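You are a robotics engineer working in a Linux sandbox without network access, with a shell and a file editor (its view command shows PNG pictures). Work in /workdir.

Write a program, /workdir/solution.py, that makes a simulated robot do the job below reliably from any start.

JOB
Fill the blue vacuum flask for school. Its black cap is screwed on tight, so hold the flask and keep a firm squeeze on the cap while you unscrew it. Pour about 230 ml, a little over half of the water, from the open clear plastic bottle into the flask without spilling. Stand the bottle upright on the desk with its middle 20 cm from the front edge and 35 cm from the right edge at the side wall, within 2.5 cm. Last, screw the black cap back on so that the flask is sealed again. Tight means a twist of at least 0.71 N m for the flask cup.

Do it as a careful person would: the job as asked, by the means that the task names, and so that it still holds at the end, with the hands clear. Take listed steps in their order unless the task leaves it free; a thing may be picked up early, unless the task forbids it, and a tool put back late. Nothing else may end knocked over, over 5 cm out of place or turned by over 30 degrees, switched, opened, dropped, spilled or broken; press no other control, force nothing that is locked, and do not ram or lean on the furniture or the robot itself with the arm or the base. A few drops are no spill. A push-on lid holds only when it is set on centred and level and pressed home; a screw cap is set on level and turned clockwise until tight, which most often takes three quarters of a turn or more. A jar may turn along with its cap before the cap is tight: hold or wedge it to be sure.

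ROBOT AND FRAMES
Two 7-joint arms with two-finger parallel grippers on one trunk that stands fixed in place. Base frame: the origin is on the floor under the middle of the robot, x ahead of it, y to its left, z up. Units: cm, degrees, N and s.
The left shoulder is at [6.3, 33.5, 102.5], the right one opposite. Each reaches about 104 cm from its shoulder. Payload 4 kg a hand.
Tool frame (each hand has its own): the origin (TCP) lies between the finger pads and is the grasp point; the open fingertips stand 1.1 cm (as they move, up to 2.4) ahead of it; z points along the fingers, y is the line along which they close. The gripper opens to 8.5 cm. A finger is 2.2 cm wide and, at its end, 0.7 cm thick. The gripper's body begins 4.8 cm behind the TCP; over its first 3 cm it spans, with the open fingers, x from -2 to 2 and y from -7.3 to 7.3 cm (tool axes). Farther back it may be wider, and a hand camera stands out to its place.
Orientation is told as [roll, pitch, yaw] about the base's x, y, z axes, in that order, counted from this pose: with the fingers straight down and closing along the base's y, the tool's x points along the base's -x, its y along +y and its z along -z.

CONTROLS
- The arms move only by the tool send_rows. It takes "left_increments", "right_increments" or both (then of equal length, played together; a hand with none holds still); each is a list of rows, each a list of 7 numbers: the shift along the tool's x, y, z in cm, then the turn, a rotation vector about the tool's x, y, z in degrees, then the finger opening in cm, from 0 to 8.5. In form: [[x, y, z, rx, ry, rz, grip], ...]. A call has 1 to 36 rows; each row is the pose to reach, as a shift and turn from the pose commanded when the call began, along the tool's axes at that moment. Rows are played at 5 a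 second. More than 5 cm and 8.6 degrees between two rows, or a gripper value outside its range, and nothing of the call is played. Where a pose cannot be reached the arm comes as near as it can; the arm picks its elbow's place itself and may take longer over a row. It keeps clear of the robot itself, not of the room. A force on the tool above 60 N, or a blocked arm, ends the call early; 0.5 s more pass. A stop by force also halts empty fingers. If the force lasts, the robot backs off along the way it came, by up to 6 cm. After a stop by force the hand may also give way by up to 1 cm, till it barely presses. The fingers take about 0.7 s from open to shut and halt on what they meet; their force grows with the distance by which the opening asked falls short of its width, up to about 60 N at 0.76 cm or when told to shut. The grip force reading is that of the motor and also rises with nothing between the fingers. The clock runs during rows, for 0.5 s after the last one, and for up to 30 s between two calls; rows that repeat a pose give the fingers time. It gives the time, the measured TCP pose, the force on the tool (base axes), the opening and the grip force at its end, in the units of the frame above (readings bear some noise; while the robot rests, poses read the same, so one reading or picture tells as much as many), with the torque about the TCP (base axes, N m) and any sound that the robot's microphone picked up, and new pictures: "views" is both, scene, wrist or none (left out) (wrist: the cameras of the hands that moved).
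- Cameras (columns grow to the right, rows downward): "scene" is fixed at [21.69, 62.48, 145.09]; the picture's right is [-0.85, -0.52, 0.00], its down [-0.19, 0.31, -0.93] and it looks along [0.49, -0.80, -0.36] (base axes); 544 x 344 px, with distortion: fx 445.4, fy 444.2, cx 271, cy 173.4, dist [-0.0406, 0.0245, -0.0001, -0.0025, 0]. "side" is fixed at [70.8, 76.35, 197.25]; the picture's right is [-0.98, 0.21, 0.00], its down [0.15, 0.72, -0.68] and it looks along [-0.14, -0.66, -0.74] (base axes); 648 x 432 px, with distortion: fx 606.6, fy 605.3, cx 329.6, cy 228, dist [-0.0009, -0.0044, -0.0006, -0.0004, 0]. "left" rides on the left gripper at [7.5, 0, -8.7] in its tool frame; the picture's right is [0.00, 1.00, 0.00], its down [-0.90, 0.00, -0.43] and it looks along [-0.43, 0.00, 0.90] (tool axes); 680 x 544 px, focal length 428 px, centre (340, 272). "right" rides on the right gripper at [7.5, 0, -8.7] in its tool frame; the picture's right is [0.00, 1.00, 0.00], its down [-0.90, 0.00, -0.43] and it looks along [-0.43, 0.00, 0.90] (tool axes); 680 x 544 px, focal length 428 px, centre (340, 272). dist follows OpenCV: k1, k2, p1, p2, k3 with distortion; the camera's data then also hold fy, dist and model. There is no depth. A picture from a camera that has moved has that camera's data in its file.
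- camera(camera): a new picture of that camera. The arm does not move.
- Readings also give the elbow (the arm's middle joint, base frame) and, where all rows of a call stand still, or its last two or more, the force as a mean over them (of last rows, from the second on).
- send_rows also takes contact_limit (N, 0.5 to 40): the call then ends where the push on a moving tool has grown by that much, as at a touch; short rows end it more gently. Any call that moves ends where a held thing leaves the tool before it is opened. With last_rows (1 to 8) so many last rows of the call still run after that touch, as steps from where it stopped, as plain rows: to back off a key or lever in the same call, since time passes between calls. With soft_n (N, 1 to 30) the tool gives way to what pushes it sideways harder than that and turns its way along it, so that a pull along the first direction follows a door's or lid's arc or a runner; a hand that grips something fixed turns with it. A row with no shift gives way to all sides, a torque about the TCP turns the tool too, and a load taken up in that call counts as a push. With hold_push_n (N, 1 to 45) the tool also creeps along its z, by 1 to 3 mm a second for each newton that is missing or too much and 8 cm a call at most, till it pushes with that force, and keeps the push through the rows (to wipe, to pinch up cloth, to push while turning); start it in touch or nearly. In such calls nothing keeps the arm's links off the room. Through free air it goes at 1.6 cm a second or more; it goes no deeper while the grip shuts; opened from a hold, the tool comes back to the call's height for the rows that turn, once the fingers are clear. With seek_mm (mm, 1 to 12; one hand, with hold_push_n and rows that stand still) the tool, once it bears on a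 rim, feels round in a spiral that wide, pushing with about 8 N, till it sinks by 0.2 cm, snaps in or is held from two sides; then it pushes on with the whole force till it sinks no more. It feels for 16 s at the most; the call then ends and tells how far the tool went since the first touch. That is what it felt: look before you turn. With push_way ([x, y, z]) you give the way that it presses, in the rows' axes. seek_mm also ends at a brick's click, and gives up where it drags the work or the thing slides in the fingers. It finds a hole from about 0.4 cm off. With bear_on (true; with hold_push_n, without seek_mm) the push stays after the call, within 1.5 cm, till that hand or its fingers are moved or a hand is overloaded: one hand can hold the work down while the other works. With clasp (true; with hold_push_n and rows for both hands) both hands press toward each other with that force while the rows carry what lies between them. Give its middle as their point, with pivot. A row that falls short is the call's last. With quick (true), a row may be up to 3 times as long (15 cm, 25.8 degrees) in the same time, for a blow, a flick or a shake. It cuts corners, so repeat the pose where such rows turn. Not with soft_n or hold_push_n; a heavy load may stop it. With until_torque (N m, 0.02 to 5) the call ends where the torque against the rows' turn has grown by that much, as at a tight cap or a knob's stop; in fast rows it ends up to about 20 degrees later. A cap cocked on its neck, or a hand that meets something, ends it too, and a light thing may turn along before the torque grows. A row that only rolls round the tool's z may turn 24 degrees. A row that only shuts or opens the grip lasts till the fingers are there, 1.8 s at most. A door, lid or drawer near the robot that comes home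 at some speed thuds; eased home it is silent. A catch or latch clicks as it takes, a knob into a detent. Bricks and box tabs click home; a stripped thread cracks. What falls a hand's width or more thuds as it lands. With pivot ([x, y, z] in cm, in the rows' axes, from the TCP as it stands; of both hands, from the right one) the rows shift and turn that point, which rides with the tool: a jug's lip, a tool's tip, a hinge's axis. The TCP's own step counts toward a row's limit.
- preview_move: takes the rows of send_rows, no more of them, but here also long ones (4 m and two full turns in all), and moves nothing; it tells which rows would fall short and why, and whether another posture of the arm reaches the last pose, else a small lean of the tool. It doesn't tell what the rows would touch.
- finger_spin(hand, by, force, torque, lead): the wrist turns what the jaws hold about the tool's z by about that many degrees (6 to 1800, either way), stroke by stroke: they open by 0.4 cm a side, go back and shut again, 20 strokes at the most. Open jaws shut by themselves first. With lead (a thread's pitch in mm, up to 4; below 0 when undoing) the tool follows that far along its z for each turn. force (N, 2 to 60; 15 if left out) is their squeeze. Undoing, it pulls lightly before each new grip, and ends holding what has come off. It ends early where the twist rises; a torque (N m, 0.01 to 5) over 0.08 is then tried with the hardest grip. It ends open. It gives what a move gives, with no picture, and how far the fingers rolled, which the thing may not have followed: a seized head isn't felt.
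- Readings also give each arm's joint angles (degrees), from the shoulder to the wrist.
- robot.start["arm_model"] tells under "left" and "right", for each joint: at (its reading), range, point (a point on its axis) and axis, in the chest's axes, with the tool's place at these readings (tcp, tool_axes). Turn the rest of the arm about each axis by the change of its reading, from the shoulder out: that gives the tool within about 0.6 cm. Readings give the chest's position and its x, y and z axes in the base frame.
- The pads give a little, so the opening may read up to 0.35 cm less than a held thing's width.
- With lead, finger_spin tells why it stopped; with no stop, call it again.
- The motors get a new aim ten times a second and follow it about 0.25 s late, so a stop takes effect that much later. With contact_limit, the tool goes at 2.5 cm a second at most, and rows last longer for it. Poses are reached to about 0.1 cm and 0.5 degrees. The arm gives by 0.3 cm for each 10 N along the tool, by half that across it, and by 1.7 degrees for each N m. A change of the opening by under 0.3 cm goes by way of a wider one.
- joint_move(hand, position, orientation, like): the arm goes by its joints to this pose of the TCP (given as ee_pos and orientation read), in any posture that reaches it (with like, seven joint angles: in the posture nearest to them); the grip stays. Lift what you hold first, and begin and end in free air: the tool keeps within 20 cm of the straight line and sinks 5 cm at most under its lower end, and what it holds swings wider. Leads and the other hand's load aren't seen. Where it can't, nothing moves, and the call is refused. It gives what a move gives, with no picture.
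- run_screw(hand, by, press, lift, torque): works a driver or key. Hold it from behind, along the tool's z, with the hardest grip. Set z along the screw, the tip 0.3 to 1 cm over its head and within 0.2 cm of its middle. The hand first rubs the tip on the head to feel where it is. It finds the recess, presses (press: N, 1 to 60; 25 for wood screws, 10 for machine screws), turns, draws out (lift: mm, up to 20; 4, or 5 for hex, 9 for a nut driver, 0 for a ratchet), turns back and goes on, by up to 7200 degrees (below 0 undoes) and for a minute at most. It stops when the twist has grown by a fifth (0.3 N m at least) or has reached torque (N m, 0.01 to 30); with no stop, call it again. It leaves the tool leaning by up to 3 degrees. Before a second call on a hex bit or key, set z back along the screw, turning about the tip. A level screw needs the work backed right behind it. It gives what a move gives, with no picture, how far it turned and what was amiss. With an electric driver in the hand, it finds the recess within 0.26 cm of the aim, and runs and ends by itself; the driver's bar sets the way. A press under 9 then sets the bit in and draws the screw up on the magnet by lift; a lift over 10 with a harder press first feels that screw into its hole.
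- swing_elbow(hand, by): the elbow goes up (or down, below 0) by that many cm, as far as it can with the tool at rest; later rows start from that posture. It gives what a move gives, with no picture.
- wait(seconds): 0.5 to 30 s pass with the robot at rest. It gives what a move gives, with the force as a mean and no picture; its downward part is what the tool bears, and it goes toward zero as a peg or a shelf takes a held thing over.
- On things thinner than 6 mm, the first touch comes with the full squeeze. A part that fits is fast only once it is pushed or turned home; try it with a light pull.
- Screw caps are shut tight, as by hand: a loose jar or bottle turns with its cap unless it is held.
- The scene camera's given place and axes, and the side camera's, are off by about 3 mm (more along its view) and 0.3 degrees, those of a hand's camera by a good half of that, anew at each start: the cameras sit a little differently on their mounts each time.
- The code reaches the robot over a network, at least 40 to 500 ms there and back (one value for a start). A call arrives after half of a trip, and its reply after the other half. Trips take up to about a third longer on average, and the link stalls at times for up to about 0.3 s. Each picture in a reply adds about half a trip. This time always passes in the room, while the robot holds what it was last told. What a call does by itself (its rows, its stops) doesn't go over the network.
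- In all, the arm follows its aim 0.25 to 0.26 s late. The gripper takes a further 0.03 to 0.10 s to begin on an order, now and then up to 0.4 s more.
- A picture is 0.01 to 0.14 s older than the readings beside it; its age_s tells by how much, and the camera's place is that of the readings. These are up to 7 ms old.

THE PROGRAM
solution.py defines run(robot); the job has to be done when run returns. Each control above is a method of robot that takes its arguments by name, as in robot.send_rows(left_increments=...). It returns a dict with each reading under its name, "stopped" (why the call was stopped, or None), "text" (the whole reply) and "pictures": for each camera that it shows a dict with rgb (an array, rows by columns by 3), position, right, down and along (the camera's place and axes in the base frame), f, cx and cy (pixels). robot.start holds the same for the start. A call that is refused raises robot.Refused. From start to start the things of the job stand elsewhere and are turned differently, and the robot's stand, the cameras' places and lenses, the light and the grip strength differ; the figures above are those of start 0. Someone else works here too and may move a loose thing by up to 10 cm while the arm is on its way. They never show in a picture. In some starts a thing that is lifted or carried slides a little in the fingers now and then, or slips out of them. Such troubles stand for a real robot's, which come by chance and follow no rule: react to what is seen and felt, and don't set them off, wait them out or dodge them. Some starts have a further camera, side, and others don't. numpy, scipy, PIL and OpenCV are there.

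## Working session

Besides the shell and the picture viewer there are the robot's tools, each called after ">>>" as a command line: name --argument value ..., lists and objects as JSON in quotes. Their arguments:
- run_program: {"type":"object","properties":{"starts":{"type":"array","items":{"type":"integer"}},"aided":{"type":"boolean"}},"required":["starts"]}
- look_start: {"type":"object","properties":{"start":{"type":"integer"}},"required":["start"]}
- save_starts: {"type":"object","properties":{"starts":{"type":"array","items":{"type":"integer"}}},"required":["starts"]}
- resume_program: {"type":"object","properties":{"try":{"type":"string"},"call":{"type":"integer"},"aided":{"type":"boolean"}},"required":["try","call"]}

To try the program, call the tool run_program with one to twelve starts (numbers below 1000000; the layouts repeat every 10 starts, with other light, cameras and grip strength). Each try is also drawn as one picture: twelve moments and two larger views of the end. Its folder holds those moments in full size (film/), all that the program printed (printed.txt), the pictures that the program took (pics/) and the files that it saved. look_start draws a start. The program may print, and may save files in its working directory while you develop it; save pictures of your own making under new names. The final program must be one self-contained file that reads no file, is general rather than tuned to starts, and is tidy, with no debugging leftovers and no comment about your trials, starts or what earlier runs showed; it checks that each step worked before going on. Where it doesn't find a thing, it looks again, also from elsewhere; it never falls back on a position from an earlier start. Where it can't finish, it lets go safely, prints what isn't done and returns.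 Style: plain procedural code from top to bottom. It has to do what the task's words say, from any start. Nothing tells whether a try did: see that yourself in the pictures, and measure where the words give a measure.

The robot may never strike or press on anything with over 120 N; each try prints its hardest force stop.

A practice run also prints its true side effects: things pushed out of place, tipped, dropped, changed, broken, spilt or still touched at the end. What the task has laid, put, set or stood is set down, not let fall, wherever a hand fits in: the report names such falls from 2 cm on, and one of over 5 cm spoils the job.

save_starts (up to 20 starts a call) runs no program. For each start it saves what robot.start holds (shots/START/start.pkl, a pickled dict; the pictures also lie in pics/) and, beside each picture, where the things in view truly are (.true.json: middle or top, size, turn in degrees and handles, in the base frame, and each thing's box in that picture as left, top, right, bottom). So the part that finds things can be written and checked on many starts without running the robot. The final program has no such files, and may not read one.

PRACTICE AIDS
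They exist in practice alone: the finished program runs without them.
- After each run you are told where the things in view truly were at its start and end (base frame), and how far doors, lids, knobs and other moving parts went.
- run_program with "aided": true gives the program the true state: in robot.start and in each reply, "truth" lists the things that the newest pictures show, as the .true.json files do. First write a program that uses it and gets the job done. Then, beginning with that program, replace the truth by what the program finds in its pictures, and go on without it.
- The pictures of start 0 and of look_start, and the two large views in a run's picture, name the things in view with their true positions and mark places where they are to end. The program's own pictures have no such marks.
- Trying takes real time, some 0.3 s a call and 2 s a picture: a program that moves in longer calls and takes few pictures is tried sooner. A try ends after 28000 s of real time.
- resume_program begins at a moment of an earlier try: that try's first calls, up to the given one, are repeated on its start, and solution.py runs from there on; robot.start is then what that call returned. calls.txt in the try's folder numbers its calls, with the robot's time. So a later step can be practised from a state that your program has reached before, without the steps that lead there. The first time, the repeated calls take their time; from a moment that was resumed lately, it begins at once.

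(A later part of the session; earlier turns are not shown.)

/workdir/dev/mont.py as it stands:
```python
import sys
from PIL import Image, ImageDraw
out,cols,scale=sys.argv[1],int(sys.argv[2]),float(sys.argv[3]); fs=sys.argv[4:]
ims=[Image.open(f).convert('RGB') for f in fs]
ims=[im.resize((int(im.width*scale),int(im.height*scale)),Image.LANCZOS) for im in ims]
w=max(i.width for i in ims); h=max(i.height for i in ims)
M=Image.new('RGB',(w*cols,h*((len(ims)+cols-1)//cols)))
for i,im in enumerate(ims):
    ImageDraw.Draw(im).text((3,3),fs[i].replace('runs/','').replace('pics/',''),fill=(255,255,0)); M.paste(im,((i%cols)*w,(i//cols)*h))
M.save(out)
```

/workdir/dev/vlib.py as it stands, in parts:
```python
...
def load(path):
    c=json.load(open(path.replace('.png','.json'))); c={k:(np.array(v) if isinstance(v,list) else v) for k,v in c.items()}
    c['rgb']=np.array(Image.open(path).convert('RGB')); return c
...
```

View /tmp/m1.png

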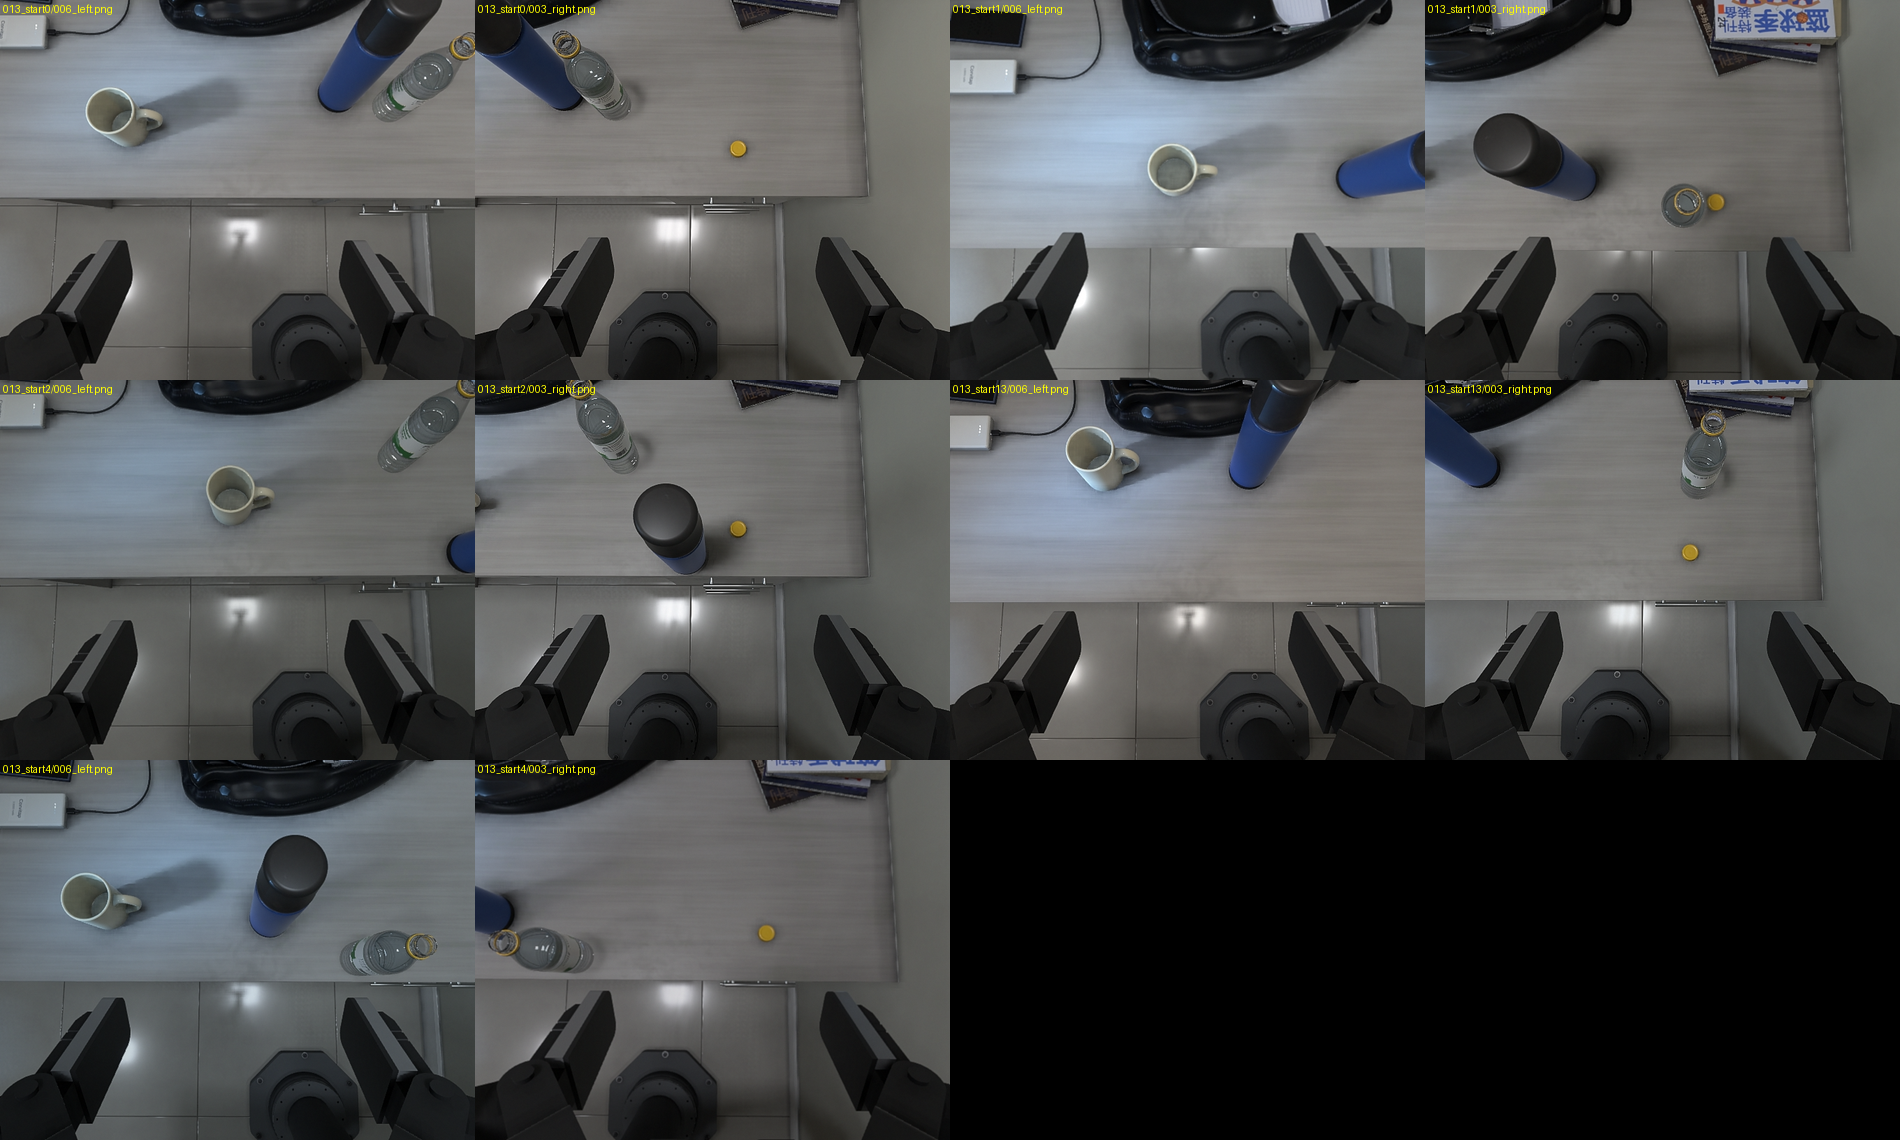

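View /tmp/m2.png

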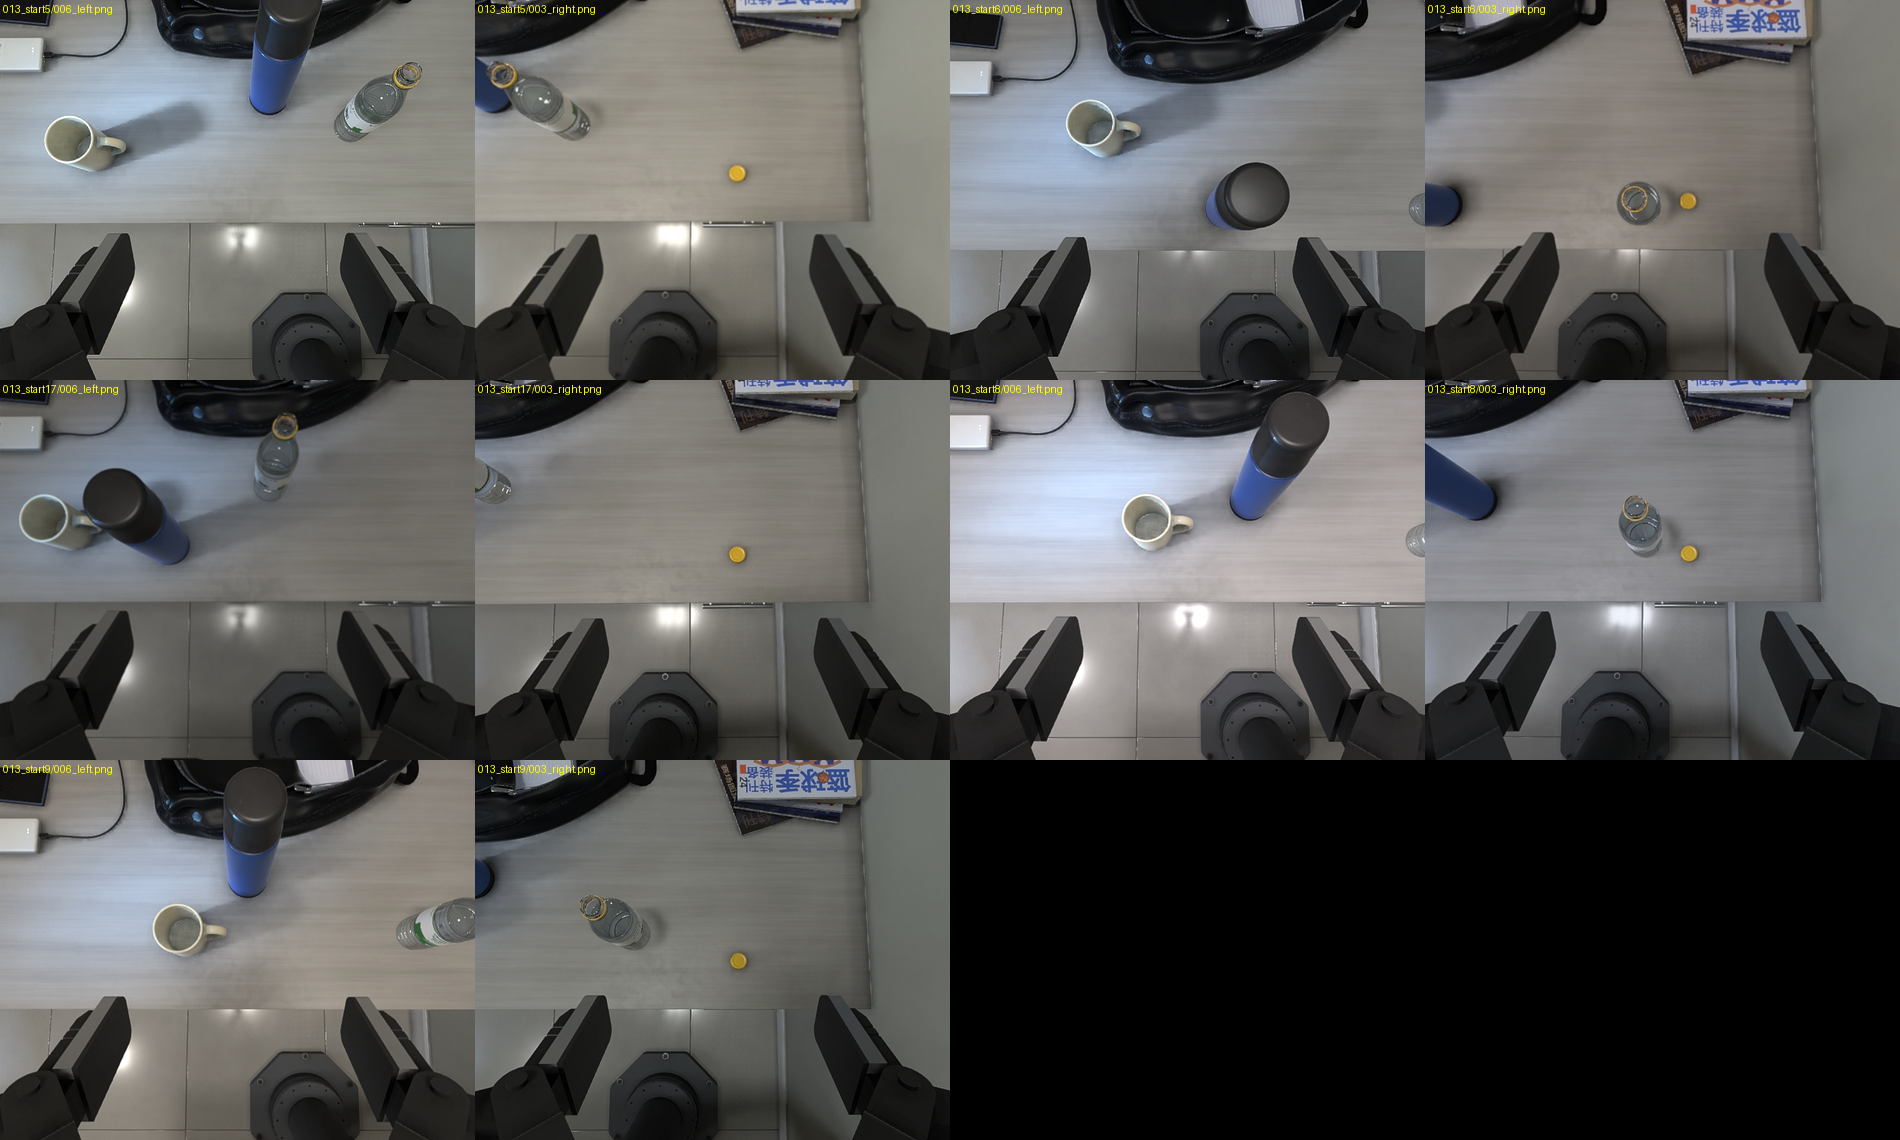

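```bash
cd /workdir && ls runs/013_start*/pics/000_side.png runs/008_start8/pics runs/006_start8/pics runs/009_start8/pics runs/007_start8/pics | grep -v json | tr '\n' ' '; python dev/mont.py /tmp/m1.png 3 1.0 shots/{0,1,2,4,5,6,8,9,10}/pics/000_scene.png 2>/dev/null || ls shots/0 shots/0/pics; cat shots/0/pics/*scene.true.json | head -c 1500
```

```text
runs/013_start0/pics/000_side.png runs/013_start1/pics/000_side.png runs/013_start13/pics/000_side.png runs/013_start17/pics/000_side.png runs/013_start2/pics/000_side.png runs/013_start4/pics/000_side.png runs/013_start5/pics/000_side.png runs/013_start6/pics/000_side.png runs/013_start8/pics/000_side.png runs/013_start9/pics/000_side.png  runs/006_start8/pics: 035_right.png 048_right.png 056_right.png 056_scene.png 057_side.png  runs/007_start8/pics: 066_right.png 071_right.png 076_right.png 086_right.png 086_scene.png 087_side.png 108_right.png 109_side.png 126_right.png 127_scene.png  runs/008_start8/pics: 078_right.png 087_right.png 093_right.png 093_scene.png 094_side.png 113_right.png 114_side.png 128_right.png 130_scene.png  runs/009_start8/pics: 080_right.png 082_right.png 086_right.png 090_right.png {"time_s": 0.0, "things": [{"name": "vacuum flask", "centre": [77.4, 8.8, 90.6], "size": [7.6, 7.6, 25.3], "yaw": 146.0, "tilt": 0, "foot_top_z": [78.0, 103.3], "box": [152, 262, 199, 350]}, {"name": "water bottle", "centre": [74.8, -1.1, 88.6], "size": [6.4, 6.4, 21.3], "yaw": -179.0, "tilt": 0, "foot_top_z": [78.0, 99.3], "box": [201, 235, 233, 329]}, {"name": "desk front strip", "top": [70.5, 19.0, 78.0], "size": [124.0, 25.0], "yaw": -90.0}, {"name": "light switch rocker", "centre": [21.3, -48.6, 129.3], "handles": [[21.3, -48.7, 127.3]], "moves": "turns", "axis": [-1.0, 0.0, 0.0], "pivot": [21.3, -48.7, 129.3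], "now": 7.0, "shut_open": [-7.0, 7.0], "box": [535, 70, 547, 97]}]}
```

View /workdir/runs/008_start8/film.png

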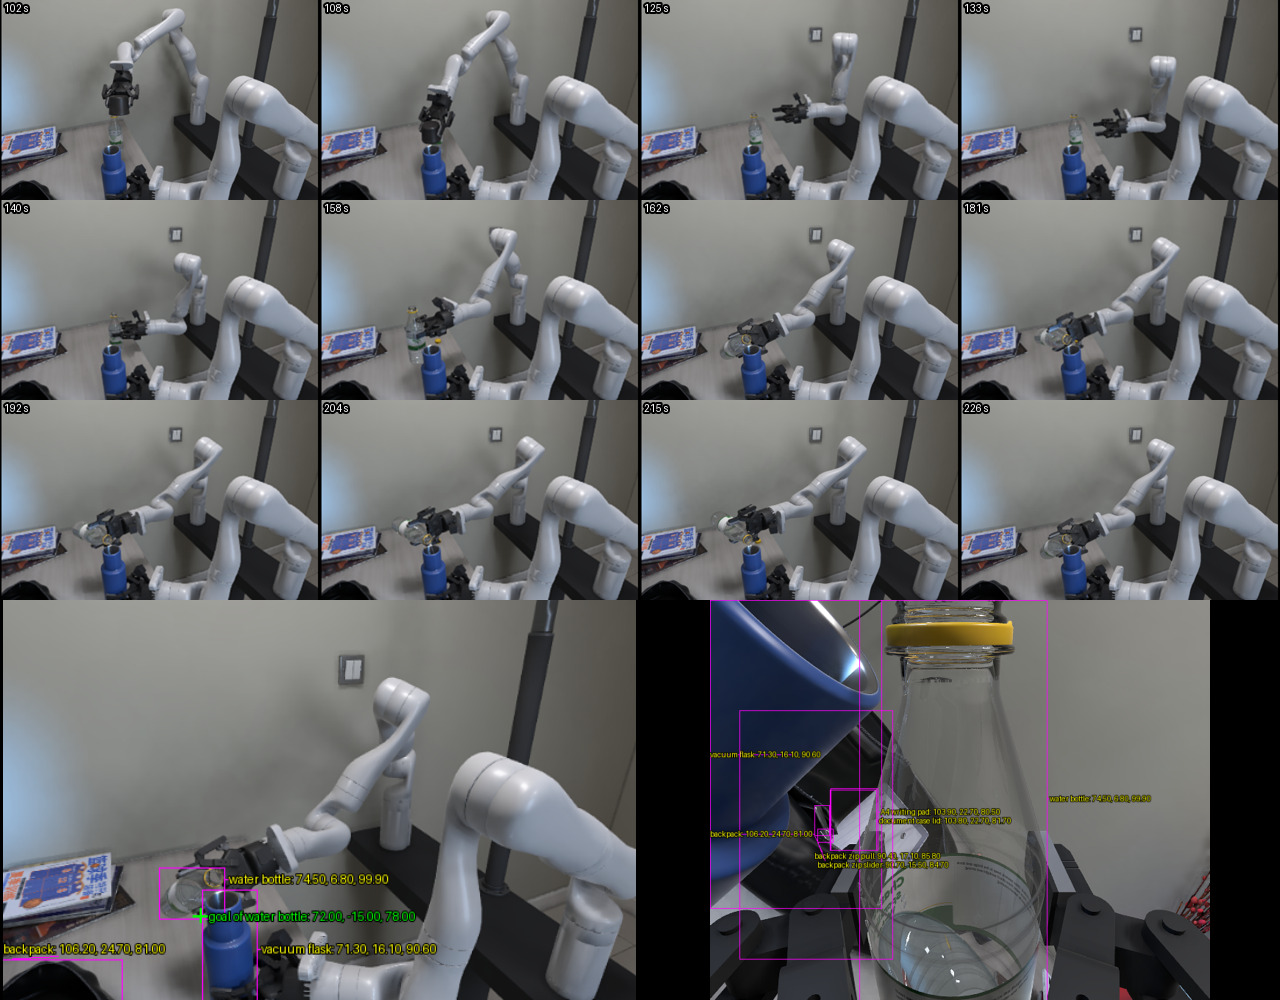

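```bash
cd /workdir && python - <<'E'
import json,glob,collections
seen={}
for f in sorted(glob.glob('shots/8/pics/*.true.json')+glob.glob('shots/18/pics/*.true.json')):
    for t in json.load(open(f))['things']:
        seen[t['name']]={k:v for k,v in t.items() if k in('centre','top','size','foot_top_z','yaw')}
allk=set()
for f in glob.glob('shots/*/pics/*.true.json'):
    for t in json.load(open(f))['things']: allk.add(t['name'])
for k,v in seen.items(): print(k,v)
print(allk-set(seen))
for s in range(20):
    d={}
    for f in glob.glob(f'shots/{s}/pics/*.true.json'):
        for t in json.load(open(f))['things']: d[t['name']]=t
    print(s,[(k,d[k].get('centre',d[k].get('top'))[:2]) for k in d if any(w in k for w in('mug','lamp','cup'))], len(glob.glob(f'shots/{s}/pics/*side.png')))
E
python dev/mont.py /tmp/m1.png 3 1.0 runs/013_start{0,1,4,6,17,9}/pics/000_side.png
```

```text
vacuum flask {'centre': [71.3, 16.0, 90.6], 'size': [7.6, 7.6, 25.3], 'yaw': -122.0, 'foot_top_z': [78.0, 103.3]}
water bottle {'centre': [63.5, -16.7, 88.6], 'size': [6.4, 6.4, 21.3], 'yaw': 144.0, 'foot_top_z': [78.0, 99.3]}
desk front strip {'top': [65.5, 19.0, 78.0], 'size': [124.0, 25.0], 'yaw': -90.0}
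light switch rocker {'centre': [16.3, -48.6, 129.3]}
second light switch rocker {'centre': [13.6, -48.6, 129.3]}
flask cup {'centre': [71.3, 16.0, 101.2], 'size': [7.4, 7.2, 6.6], 'yaw': -122.0, 'foot_top_z': [97.9, 104.5]}
{'lid'}
0 [] 1
1 [('flask cup', [60.0, -3.9])] 1
2 [('flask cup', [61.1, -15.1])] 1
3 [] 1
4 [('flask cup', [64.1, 21.8])] 1
5 [] 1
6 [('flask cup', [54.9, 21.0])] 1
7 [('flask cup', [62.7, 41.0])] 1
8 [('flask cup', [71.3, 16.0])] 1
9 [] 1
10 [] 1
11 [('flask cup', [60.0, -3.9])] 1
12 [('flask cup', [61.1, -15.1])] 1
13 [] 1
14 [('flask cup', [64.1, 21.8])] 1
15 [] 1
16 [('flask cup', [54.9, 21.0])] 1
17 [] 1
18 [('flask cup', [71.3, 16.0])] 1
19 [] 1
```

View /tmp/m1.png

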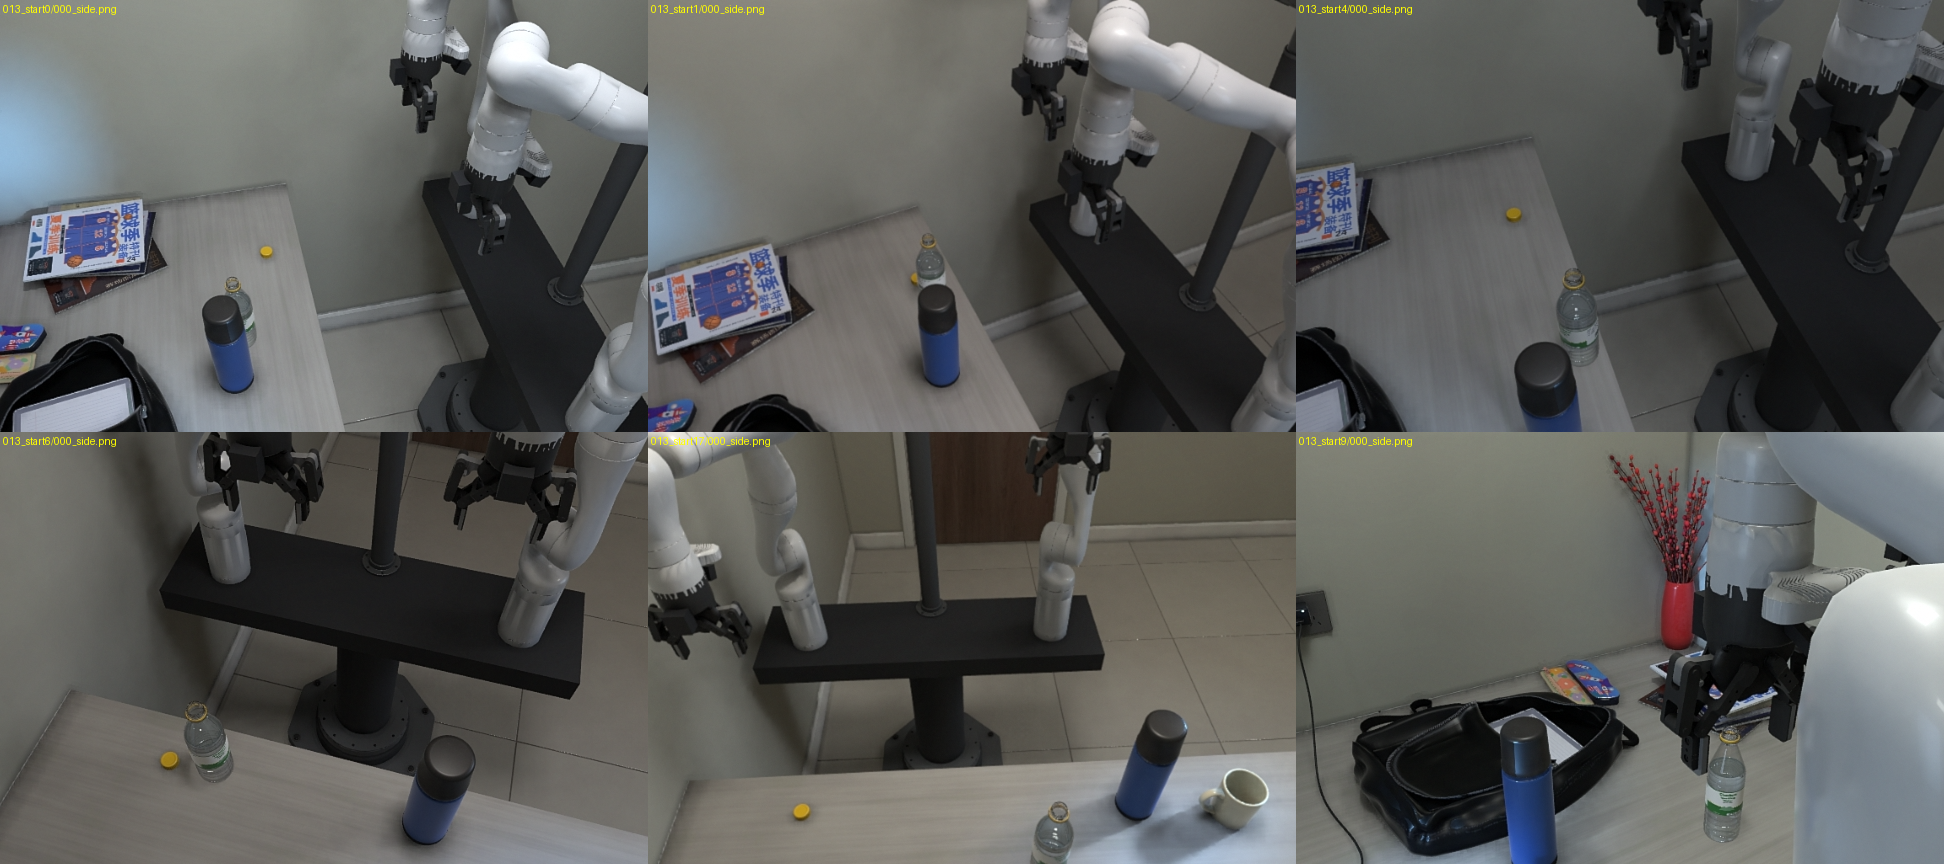

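```bash
cd /workdir && python dev/mont.py /tmp/m1.png 4 0.72 runs/004_start8/pics/003_left.png runs/004_start8/pics/008_right.png runs/006_start8/pics/035_right.png runs/006_start8/pics/048_right.png runs/006_start8/pics/056_right.png runs/007_start8/pics/066_right.png runs/007_start8/pics/071_right.png runs/007_start8/pics/076_right.png runs/007_start8/pics/086_right.png runs/009_start8/pics/080_right.png runs/009_start8/pics/090_right.png runs/008_start8/pics/113_right.png; python - <<'E'
import json,glob,numpy as np
for s in range(20):
    for c in('scene','side'):
        j=json.load(open(f'shots/{s}/pics/000_{c}.json'))
        if j['along'][1]>0.2: print(s,c,np.round(j['position']),np.round(j['along'],2))
E
```

```text
5 scene [126. -31. 138.] [-0.82  0.45 -0.35]
7 scene [121. -36. 137.] [-0.79  0.5  -0.35]
8 side [108. -36. 159.] [-0.62  0.48 -0.62]
14 scene [122. -35. 139.] [-0.82  0.43 -0.38]
15 scene [126. -24. 146.] [-0.81  0.38 -0.45]
16 side [ 77. -38. 176.] [-0.38  0.46 -0.8 ]
```

View /tmp/m1.png

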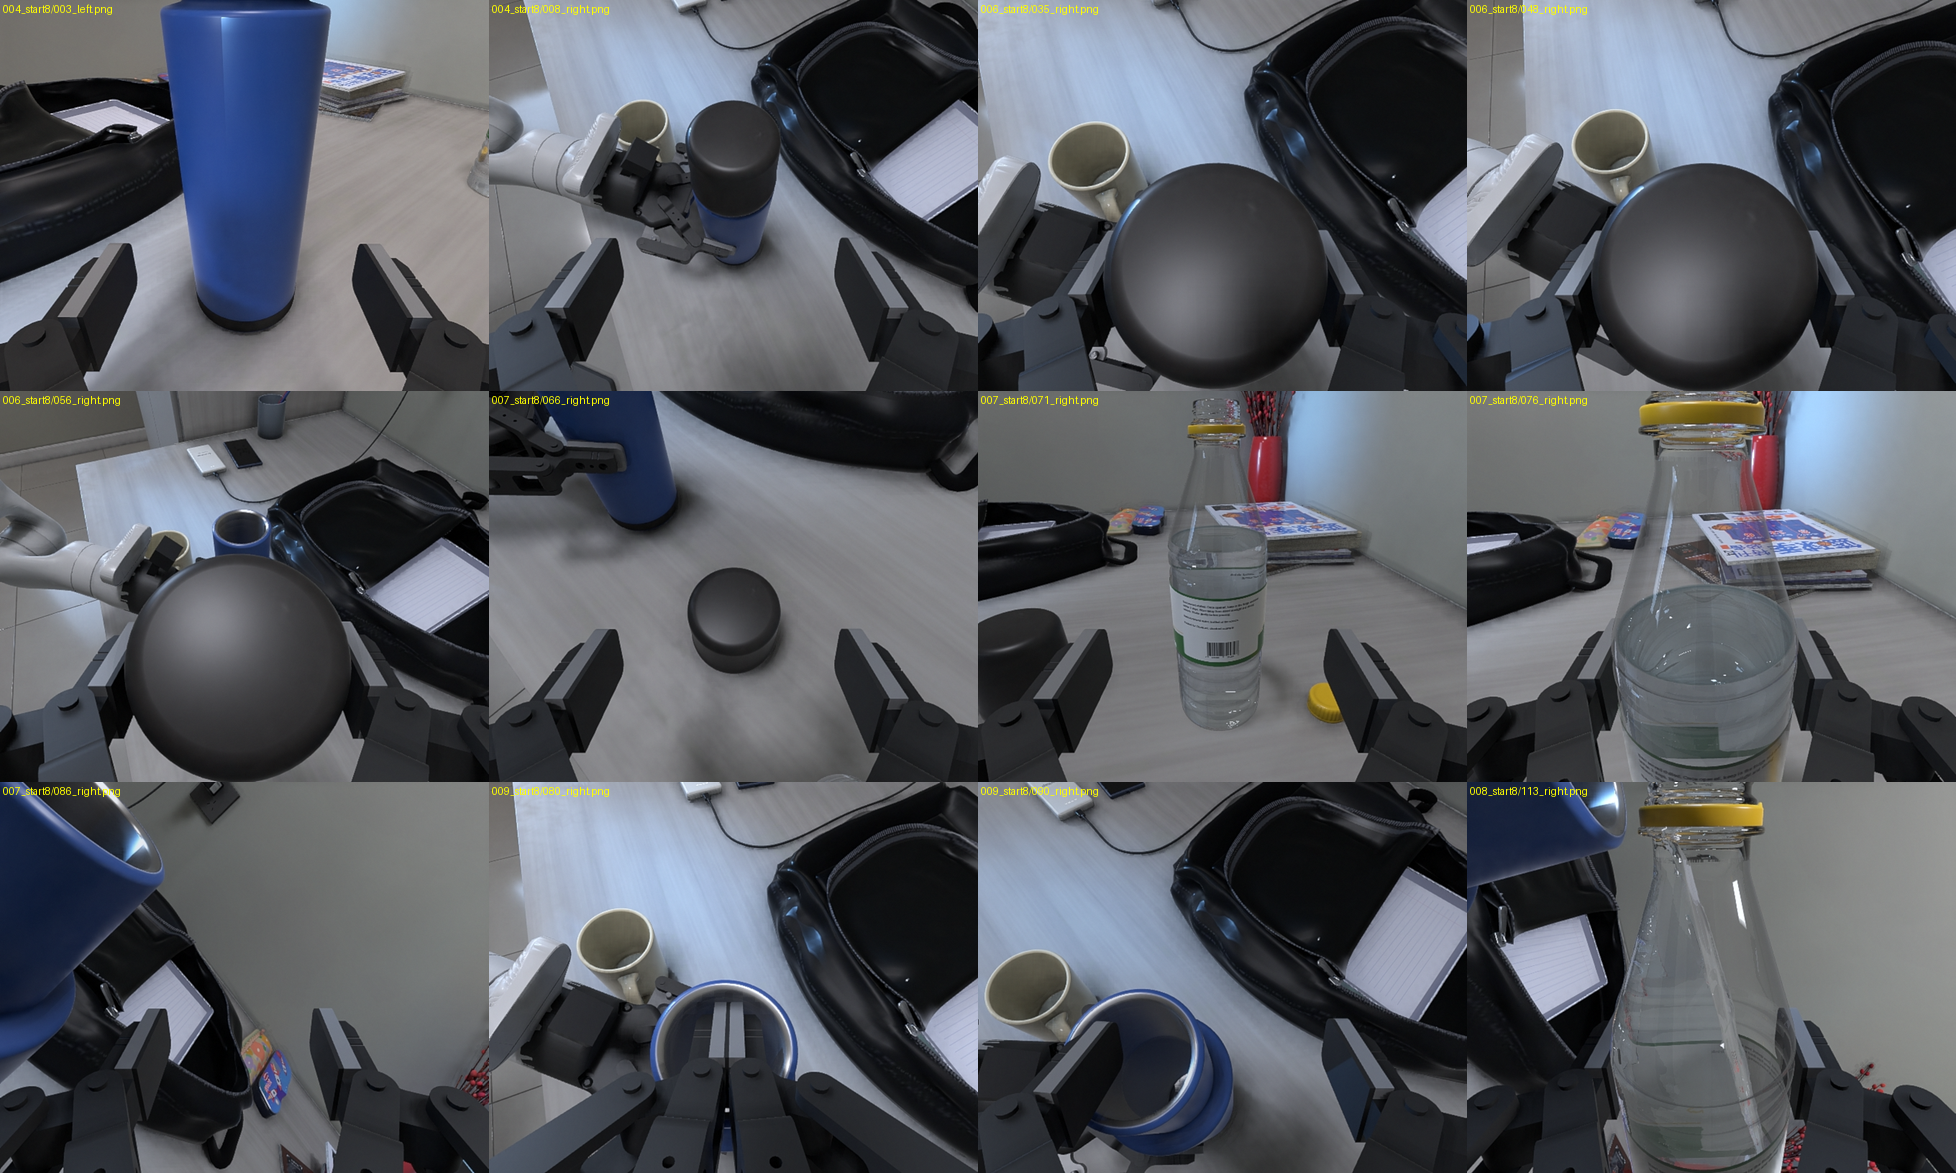

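```bash
cd /workdir && for f in e2 e3b e5 e6; do echo "#### $f"; cat dev/$f.py; done; tail -n 22 runs/012_start8/printed.txt | cut -c1-260; python - <<'E'
import pickle,numpy as np,scipy,cv2,sys
print(sys.version,np.__version__,scipy.__version__,cv2.__version__)
s=pickle.load(open('shots/8/start.pkl','rb'))
print({k:v for k,v in s['arm_model']['right'].items()})
print([k for k in s['pictures']['right']], [k for k in s['pictures']['scene']])
c=pickle.load(open('shots/6/start.pkl','rb'))['pictures']['side']
for px in [(381,131),(167,159),(577,250),(195,88)]:
    d=np.array(c['along'])+np.array(c['right'])*(px[0]-c['cx'])/c['f']+np.array(c['down'])*(px[1]-c['cy'])/c['f']; p=np.array(c['position']); print(p+d*(74-p[2])/d[2])
E
```

```text
#### e2
import time
def play2(x,h,steps,**kw):
    p0,Q0=x.cmd[h]
    rows=[[*map(float,Q0.T@(p-p0)),*map(float,np.degrees(Rot.from_matrix(Q0.T@R).as_rotvec())),float(g)] for p,R,g in steps]
    r=x.note(x.robot.send_rows(**{h+'_increments':rows},**kw)); x.cmd[h]=steps[-1][:2]; x.grip[h]=steps[-1][2]
    if r['stopped']: x.sync(h)
    return r
def run(robot):
    x=X(robot); t0=time.time()
    F=np.array([71.3,16,0]); pc=F+[0,0,101.95]
    x.cmd['right']=(pc,aim(65,40))
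    total=55; ya,yb=15,75; y=65
    for k in range(14):
        st=[(pc,aim(y,40),0),(pc,aim(y,40),8.5)]
        st+=[(pc,aim(a,40),8.5) for a in np.linspace(y,ya,9)[1:]]
        st+=[(pc,aim(ya,40),8.5),(pc,aim(ya,40),0)]
        st+=[(pc+[0,0,0.05*i/9],aim(a,40),0) for i,a in enumerate(np.linspace(ya,yb,11)[1:])]
        pc=pc+[0,0,0.05]; y=yb
        st+=[(pc+[0,0,0.5],aim(y,40),0)]*3
        r=play2(x,'right',st); total+=60
        x.show('right',f'pull {total} real {time.time()-t0:.0f}'); print('    ',r.get('right_mean force'),r['left_ee_pos'],r['left_force'],[l for l in r['text'].split('\n') if not l.startswith(('left','right','chest','t:'))])
        if r['right_mean force'][2]>-2.5: break
    x.cam('right'); print(x.truth['flask cup'],time.time()-t0)
    for dz in (1,2,3,4,5,6.5):
        x.move('right',pc+[0,0,dz],cm=0.5,hold=2); x.show('right',f'up {dz}')
        if x.r['right_force'][2]<-8: return
    x.move('right',pc+[-7,-16,9],aim(66,25),views='both'); x.cam('side')
    r=x.note(robot.wait(seconds=3)); print(r['right_mean force'],time.time()-t0)
    print(x.truth['flask cup']); print(x.truth['vacuum flask'])
#### e3b
import time
def extra(r): return [l for l in r['text'].split('\n') if not l.startswith(('left','right','chest','t:'))]
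def run(robot):
    x=X(robot); t0=time.time()
    F=np.array([71.3,16,0]); B=np.array([63.5,-16.7,0])
    def weigh(s,tag):
        r=x.note(robot.wait(seconds=s)); print(tag,'W',r['right_mean force'],r['right_torque'],'L',r['left_mean force'],extra(r))
    Rb=aim(-12,0); pb=B+[0,0,90]
    x.cmd['right']=(pb,Rb)
    for g in (5.6,5.3,0):
        x.move('right',grip=g,hold=2); x.show('right','grip')
    x.move('right',pb+[0,0,2],cm=1)
    weigh(2,'full'); weigh(2,'full'); x.cam('right'); print(x.truth['water bottle'])
    if x.r['right_mean force'][2]>-3: return
    x.move('right',pb+[0,0,14],cm=2)
    yaw=20
    def pour(tilt,h):
        R=aim(yaw,0,-tilt); d=-aim(yaw,0)[:,1]
        lip=F+[0,0,103.3+h]-0.7*d
        return lip-R@np.array([9.3,-1.2,0]),R
    p,R=pour(50,2.7)
    x.move('right',[p[0],p[1]-4,104],aim(yaw,0),cm=2); x.show('right','near')
    weigh(2,'full')
    x.move('right',p+[0,0,3],R,cm=1,deg=5); x.move('right',p,R,cm=1,views='both'); x.show('right','50'); x.cam('side')
    weigh(2,'t50'); w0=x.r['right_mean force'][2]
    for tilt in [56,60,64,68,71,74,77,79,81,83,85,87,89]:
        p,R=pour(tilt,np.interp(tilt,[50,80],[2.7,1.5]))
        x.move('right',p,R,deg=1.5,hold=3); print(tilt,x.r['right_mean force'],extra(x.r))
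        weigh(1,f't{tilt}')
        if tilt==77: x.cam('right'); x.cam('side')
        if x.r['right_mean force'][2]-w0>2.2: break
    x.cam('right'); x.cam('scene'); weigh(2,'end')
    x.play('right',[pour(t,np.interp(t,[50,80],[2.7,1.5])) for t in np.linspace(tilt,50,8)])
    weigh(2,'back'); weigh(2,'back')
    print(x.truth['water bottle'],time.time()-t0)
#### e5
def extra(r): return [l for l in r['text'].split('\n') if not l.startswith(('left','right','chest','t:'))]
def run(robot):
    x=X(robot); print(x.grip,robot.start['text'])
    F=np.array([71.3,16,0]); pc=F+[0,0,102.23]
    x.move('right',pc+[0,0,7],aim(70,40),views='both'); x.show('right'); print(extra(x.r)); print(x.truth['flask cup'])
#### e6
import time
def extra(r): return [l for l in r['text'].split('\n') if not l.startswith(('left','right','chest','t:'))]
def run(robot):
    x=X(robot); t0=time.time()
    pc=np.array([71.23,16.07,102.23]); R=aim(70,40)
    def log(tag):
        r=x.r; print(tag,f"t={r['t']}",x.pose('right')[0],np.degrees(Rot.from_matrix(x.pose('right')[1]@R.T).as_rotvec()),r.get('right_mean force',r['right_force']),r['right_torque'],r['right_finger_gap'],'L',r['left_ee_pos'],extra(r))
    def servo(p):
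        for k in range(3):
            e=p-x.pose('right')[0]
            if np.linalg.norm(e[:2])<0.04: break
            x.move('right',x.cmd['right'][0]+e,R,cm=1); log('  servo')
    x.cmd['right']=(np.array([71.3,16,109.23]),R)
    servo(pc+[0,0,5.6])
    c=x.cmd['right'][0]
    x.move('right',c-[0,0,1.5],cm=0.4,hold=2); log('down1.5')
    if x.r['right_mean force'][2]<3:
        x.move('right',c-[0,0,5.4],cm=0.8,hold=2); log('down5.4')
        x.move('right',c-[0,0,6.0],cm=0.8,hold=2); log('down6')
    for off in ([0.15,0,0],[0.3,0,0],[-0.25,0.3,0]):
        x.move('right',c,R,cm=1)
        servo(pc+off+[0,0,5.6]); c2=x.cmd['right'][0]
        x.move('right',c2-[0,0,1.3],cm=0.4,hold=2); log(f'off {off}')
        if x.r['right_finger_gap']<5: return
        if x.r['right_mean force'][2]<2: continue
        x.move('right',hold=2,hold_push_n=8,seek_mm=6,push_way=[float(v) for v in R.T@-UP]); x.sync('right'); log('seek')
        p=x.pose('right')[0]
        x.move('right',[p[0],p[1],c[2]],cm=1); log('up')
    x.cam('right'); print(x.truth['flask cup'],x.truth['vacuum flask'])
  servo t=109.3 [ 71.12  16.04 107.91] [ 0.05 -0.15 -0.15] [0.1, -0.3, -0.4] [0.02, 0.04, -0.05] 7.34 L [71.1, 16.28, 88.2] []
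  servo t=110.4 [ 71.28  16.12 107.73] [-0.04 -0.12 -0.15] [-0.4, -0.7, 0.5] [-0.03, 0.0, -0.01] 7.34 L [71.1, 16.28, 88.2] []
  servo t=111.4 [ 71.13  16.06 107.9 ] [-0.04 -0.12 -0.15] [-0.1, 0.7, 0.4] [0.01, -0.02, -0.01] 7.34 L [71.1, 16.28, 88.2] []
down1.5 t=113.5 [ 71.14  16.03 106.44] [-0.04 -0.12 -0.15] [0.12, 0.1, -0.76] [-0.03, -0.01, 0.01] 7.34 L [71.1, 16.28, 88.2] []
down5.4 t=115.8 [ 71.19  16.01 102.56] [-0.04 -0.12 -0.15] [0.72, 0.09, -0.77] [0.0, 0.02, 0.0] 7.34 L [71.1, 16.28, 88.2] []
down6 t=117.2 [ 71.23  16.04 102.14] [ 0.14 -0.19 -0.15] [0.96, 0.63, 1.85] [0.03, -0.05, 0.11] 7.34 L [71.08, 16.27, 88.2] []
  servo t=120.4 [ 71.4   16.07 107.89] [-0.04 -0.12 -0.15] [0.1, -1.0, -0.5] [-0.03, -0.04, -0.02] 7.34 L [71.07, 16.24, 88.2] []
off [0.15, 0, 0] t=122.4 [ 71.38  16.14 107.16] [ 0.14 -0.19 -0.15] [0.6, 0.19, 5.11] [-0.06, 0.14, 0.02] 7.34 L [71.07, 16.24, 88.19] []
seek t=131.6 [ 71.06  16.01 102.28] [ 0.68 -2.97 -0.78] [-0.28, -0.69, 4.33] [-0.03, 0.02, -0.01] 7.34 L [71.11, 16.26, 88.19] ['the right tool went since the first touch: [-0.3, -0.11, -4.88]', 'stopped in row 3 (right hand): it sank and bears again, or is he
up t=133.6 [ 71.05  16.1  108.1 ] [ 0.76 -3.06 -0.76] [-0.1, -0.7, 0.2] [-0.03, -0.04, -0.01] 7.34 L [71.11, 16.26, 88.19] []
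  servo t=135.6 [ 71.56  16.02 107.88] [ 0.14 -0.19  0.05] [-0.4, -0.7, -1.1] [-0.01, 0.02, -0.01] 7.34 L [71.11, 16.27, 88.19] []
  servo t=136.7 [ 71.55  16.04 107.86] [ 0.14 -0.19  0.15] [0.1, 0.9, -0.9] [0.02, 0.0, -0.01] 7.34 L [71.11, 16.27, 88.19] []
off [0.3, 0, 0] t=138.7 [ 71.52  16.06 107.16] [ 0.31 -0.32  0.07] [0.54, 0.0, 6.25] [-0.07, 0.19, 0.04] 7.34 L [71.11, 16.26, 88.19] []
seek t=147.6 [ 71.12  16.05 102.3 ] [ 0.83 -2.93  0.7 ] [-0.14, -0.65, 4.18] [-0.04, 0.03, 0.02] 7.34 L [71.11, 16.3, 88.19] ['the right tool went since the first touch: [-0.4, -0.03, -4.89]', 'stopped in row 3 (right hand): it sank and bears again, or is held
up t=149.6 [ 71.06  16.01 108.14] [ 0.83 -2.93  0.8 ] [-0.3, 0.3, -0.8] [0.05, 0.01, -0.03] 7.34 L [71.1, 16.29, 88.19] []
  servo t=151.7 [ 70.96  16.41 107.79] [ 0.19 -0.07  0.1 ] [-0.1, 1.0, 0.1] [0.03, -0.03, 0.0] 7.34 L [71.1, 16.29, 88.19] []
  servo t=152.7 [ 70.99  16.39 107.82] [ 0.19 -0.07  0.1 ] [0.5, 1.3, -0.3] [0.04, 0.03, 0.01] 7.34 L [71.1, 16.29, 88.19] []
off [-0.25, 0.3, 0] t=154.7 [ 70.99  16.41 107.15] [ 0.2  -0.34  0.19] [-0.11, -0.01, 5.44] [-0.13, 0.05, -0.01] 7.34 L [71.1, 16.28, 88.19] []
seek t=163.1 [ 71.13  15.93 102.23] [ 2.75 -1.52 -0.13] [0.15, -0.59, 3.93] [-0.09, 0.0, 0.0] 7.34 L [71.1, 16.3, 88.19] ['the right tool went since the first touch: [0.15, -0.47, -4.92]', 'stopped in row 3 (right hand): it sank and bears again, or is held fro
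up t=165.1 [ 71.21  15.96 108.11] [ 2.75 -1.52 -0.13] [-0.4, -0.1, -0.4] [0.01, 0.0, 0.04] 7.34 L [71.1, 16.29, 88.19] []
{'name': 'flask cup', 'centre': [71.3, 16.0, 107.6], 'size': [7.4, 7.2, 6.6], 'yaw': -74.0, 'tilt': 3, 'foot_top_z': [104.0, 111.1]} {'name': 'vacuum flask', 'centre': [71.3, 16.1, 90.6], 'size': [7.6, 7.6, 25.3], 'yaw': -117.0, 'tilt': 0, 'foot_top_z': [78.0,
3.13.15 (main, Aug  5 2026, 12:25:43) [GCC 15.3.0] 2.3.5 1.16.1 4.12.0
{'at': [35.37, 12.24, -2.48, 55.84, 0.56, 111.92, 142.4], 'range': [[-175.0, 175.0], [-126.0, 126.0], [-175.0, 175.0], [2.0, 145.0], [-175.0, 175.0], [-117.0, 117.0], [-175.0, 175.0]], 'point': [[6.0, -33.0, -12.84], [6.31, -33.44, 0.0], [10.32, -31.38, 20.56], [13.56, -28.29, 41.13], [28.5, -15.99, 48.91], [36.27, -9.99, 52.87], [36.26, -9.97, 36.12]], 'axis': [[0.0, 0.0, 1.0], [-0.5788, 0.8154, 0.0], [-0.1729, -0.1227, -0.9773], [-0.6128, 0.7902, 0.0092], [-0.7352, -0.5658, -0.3734], [-0.6099, 0.7924, 0.0001], [0.0, -0.0002, 1.0]], 'slides': [False, False, False, False, False, False, False], 'tcp': [36.26, -9.97, 21.92], 'tool_axes': [[-1.0, 0.0003, 0.0], [0.0003, 1.0, 0.0002], [0.0, 0.0002, -1.0]]}
['position', 'right', 'down', 'along', 'f', 'cx', 'cy', 'age_s', 'rgb'] ['position', 'right', 'down', 'along', 'f', 'cx', 'cy', 'fy', 'dist', 'model', 'age_s', 'rgb']
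[-5.79412632  0.08170728 74.        ]
[ 15.55693006 -44.76293396  74.        ]
[15.82196609 45.87351802 74.        ]
[ -7.68974736 -47.61733028  74.        ]
```

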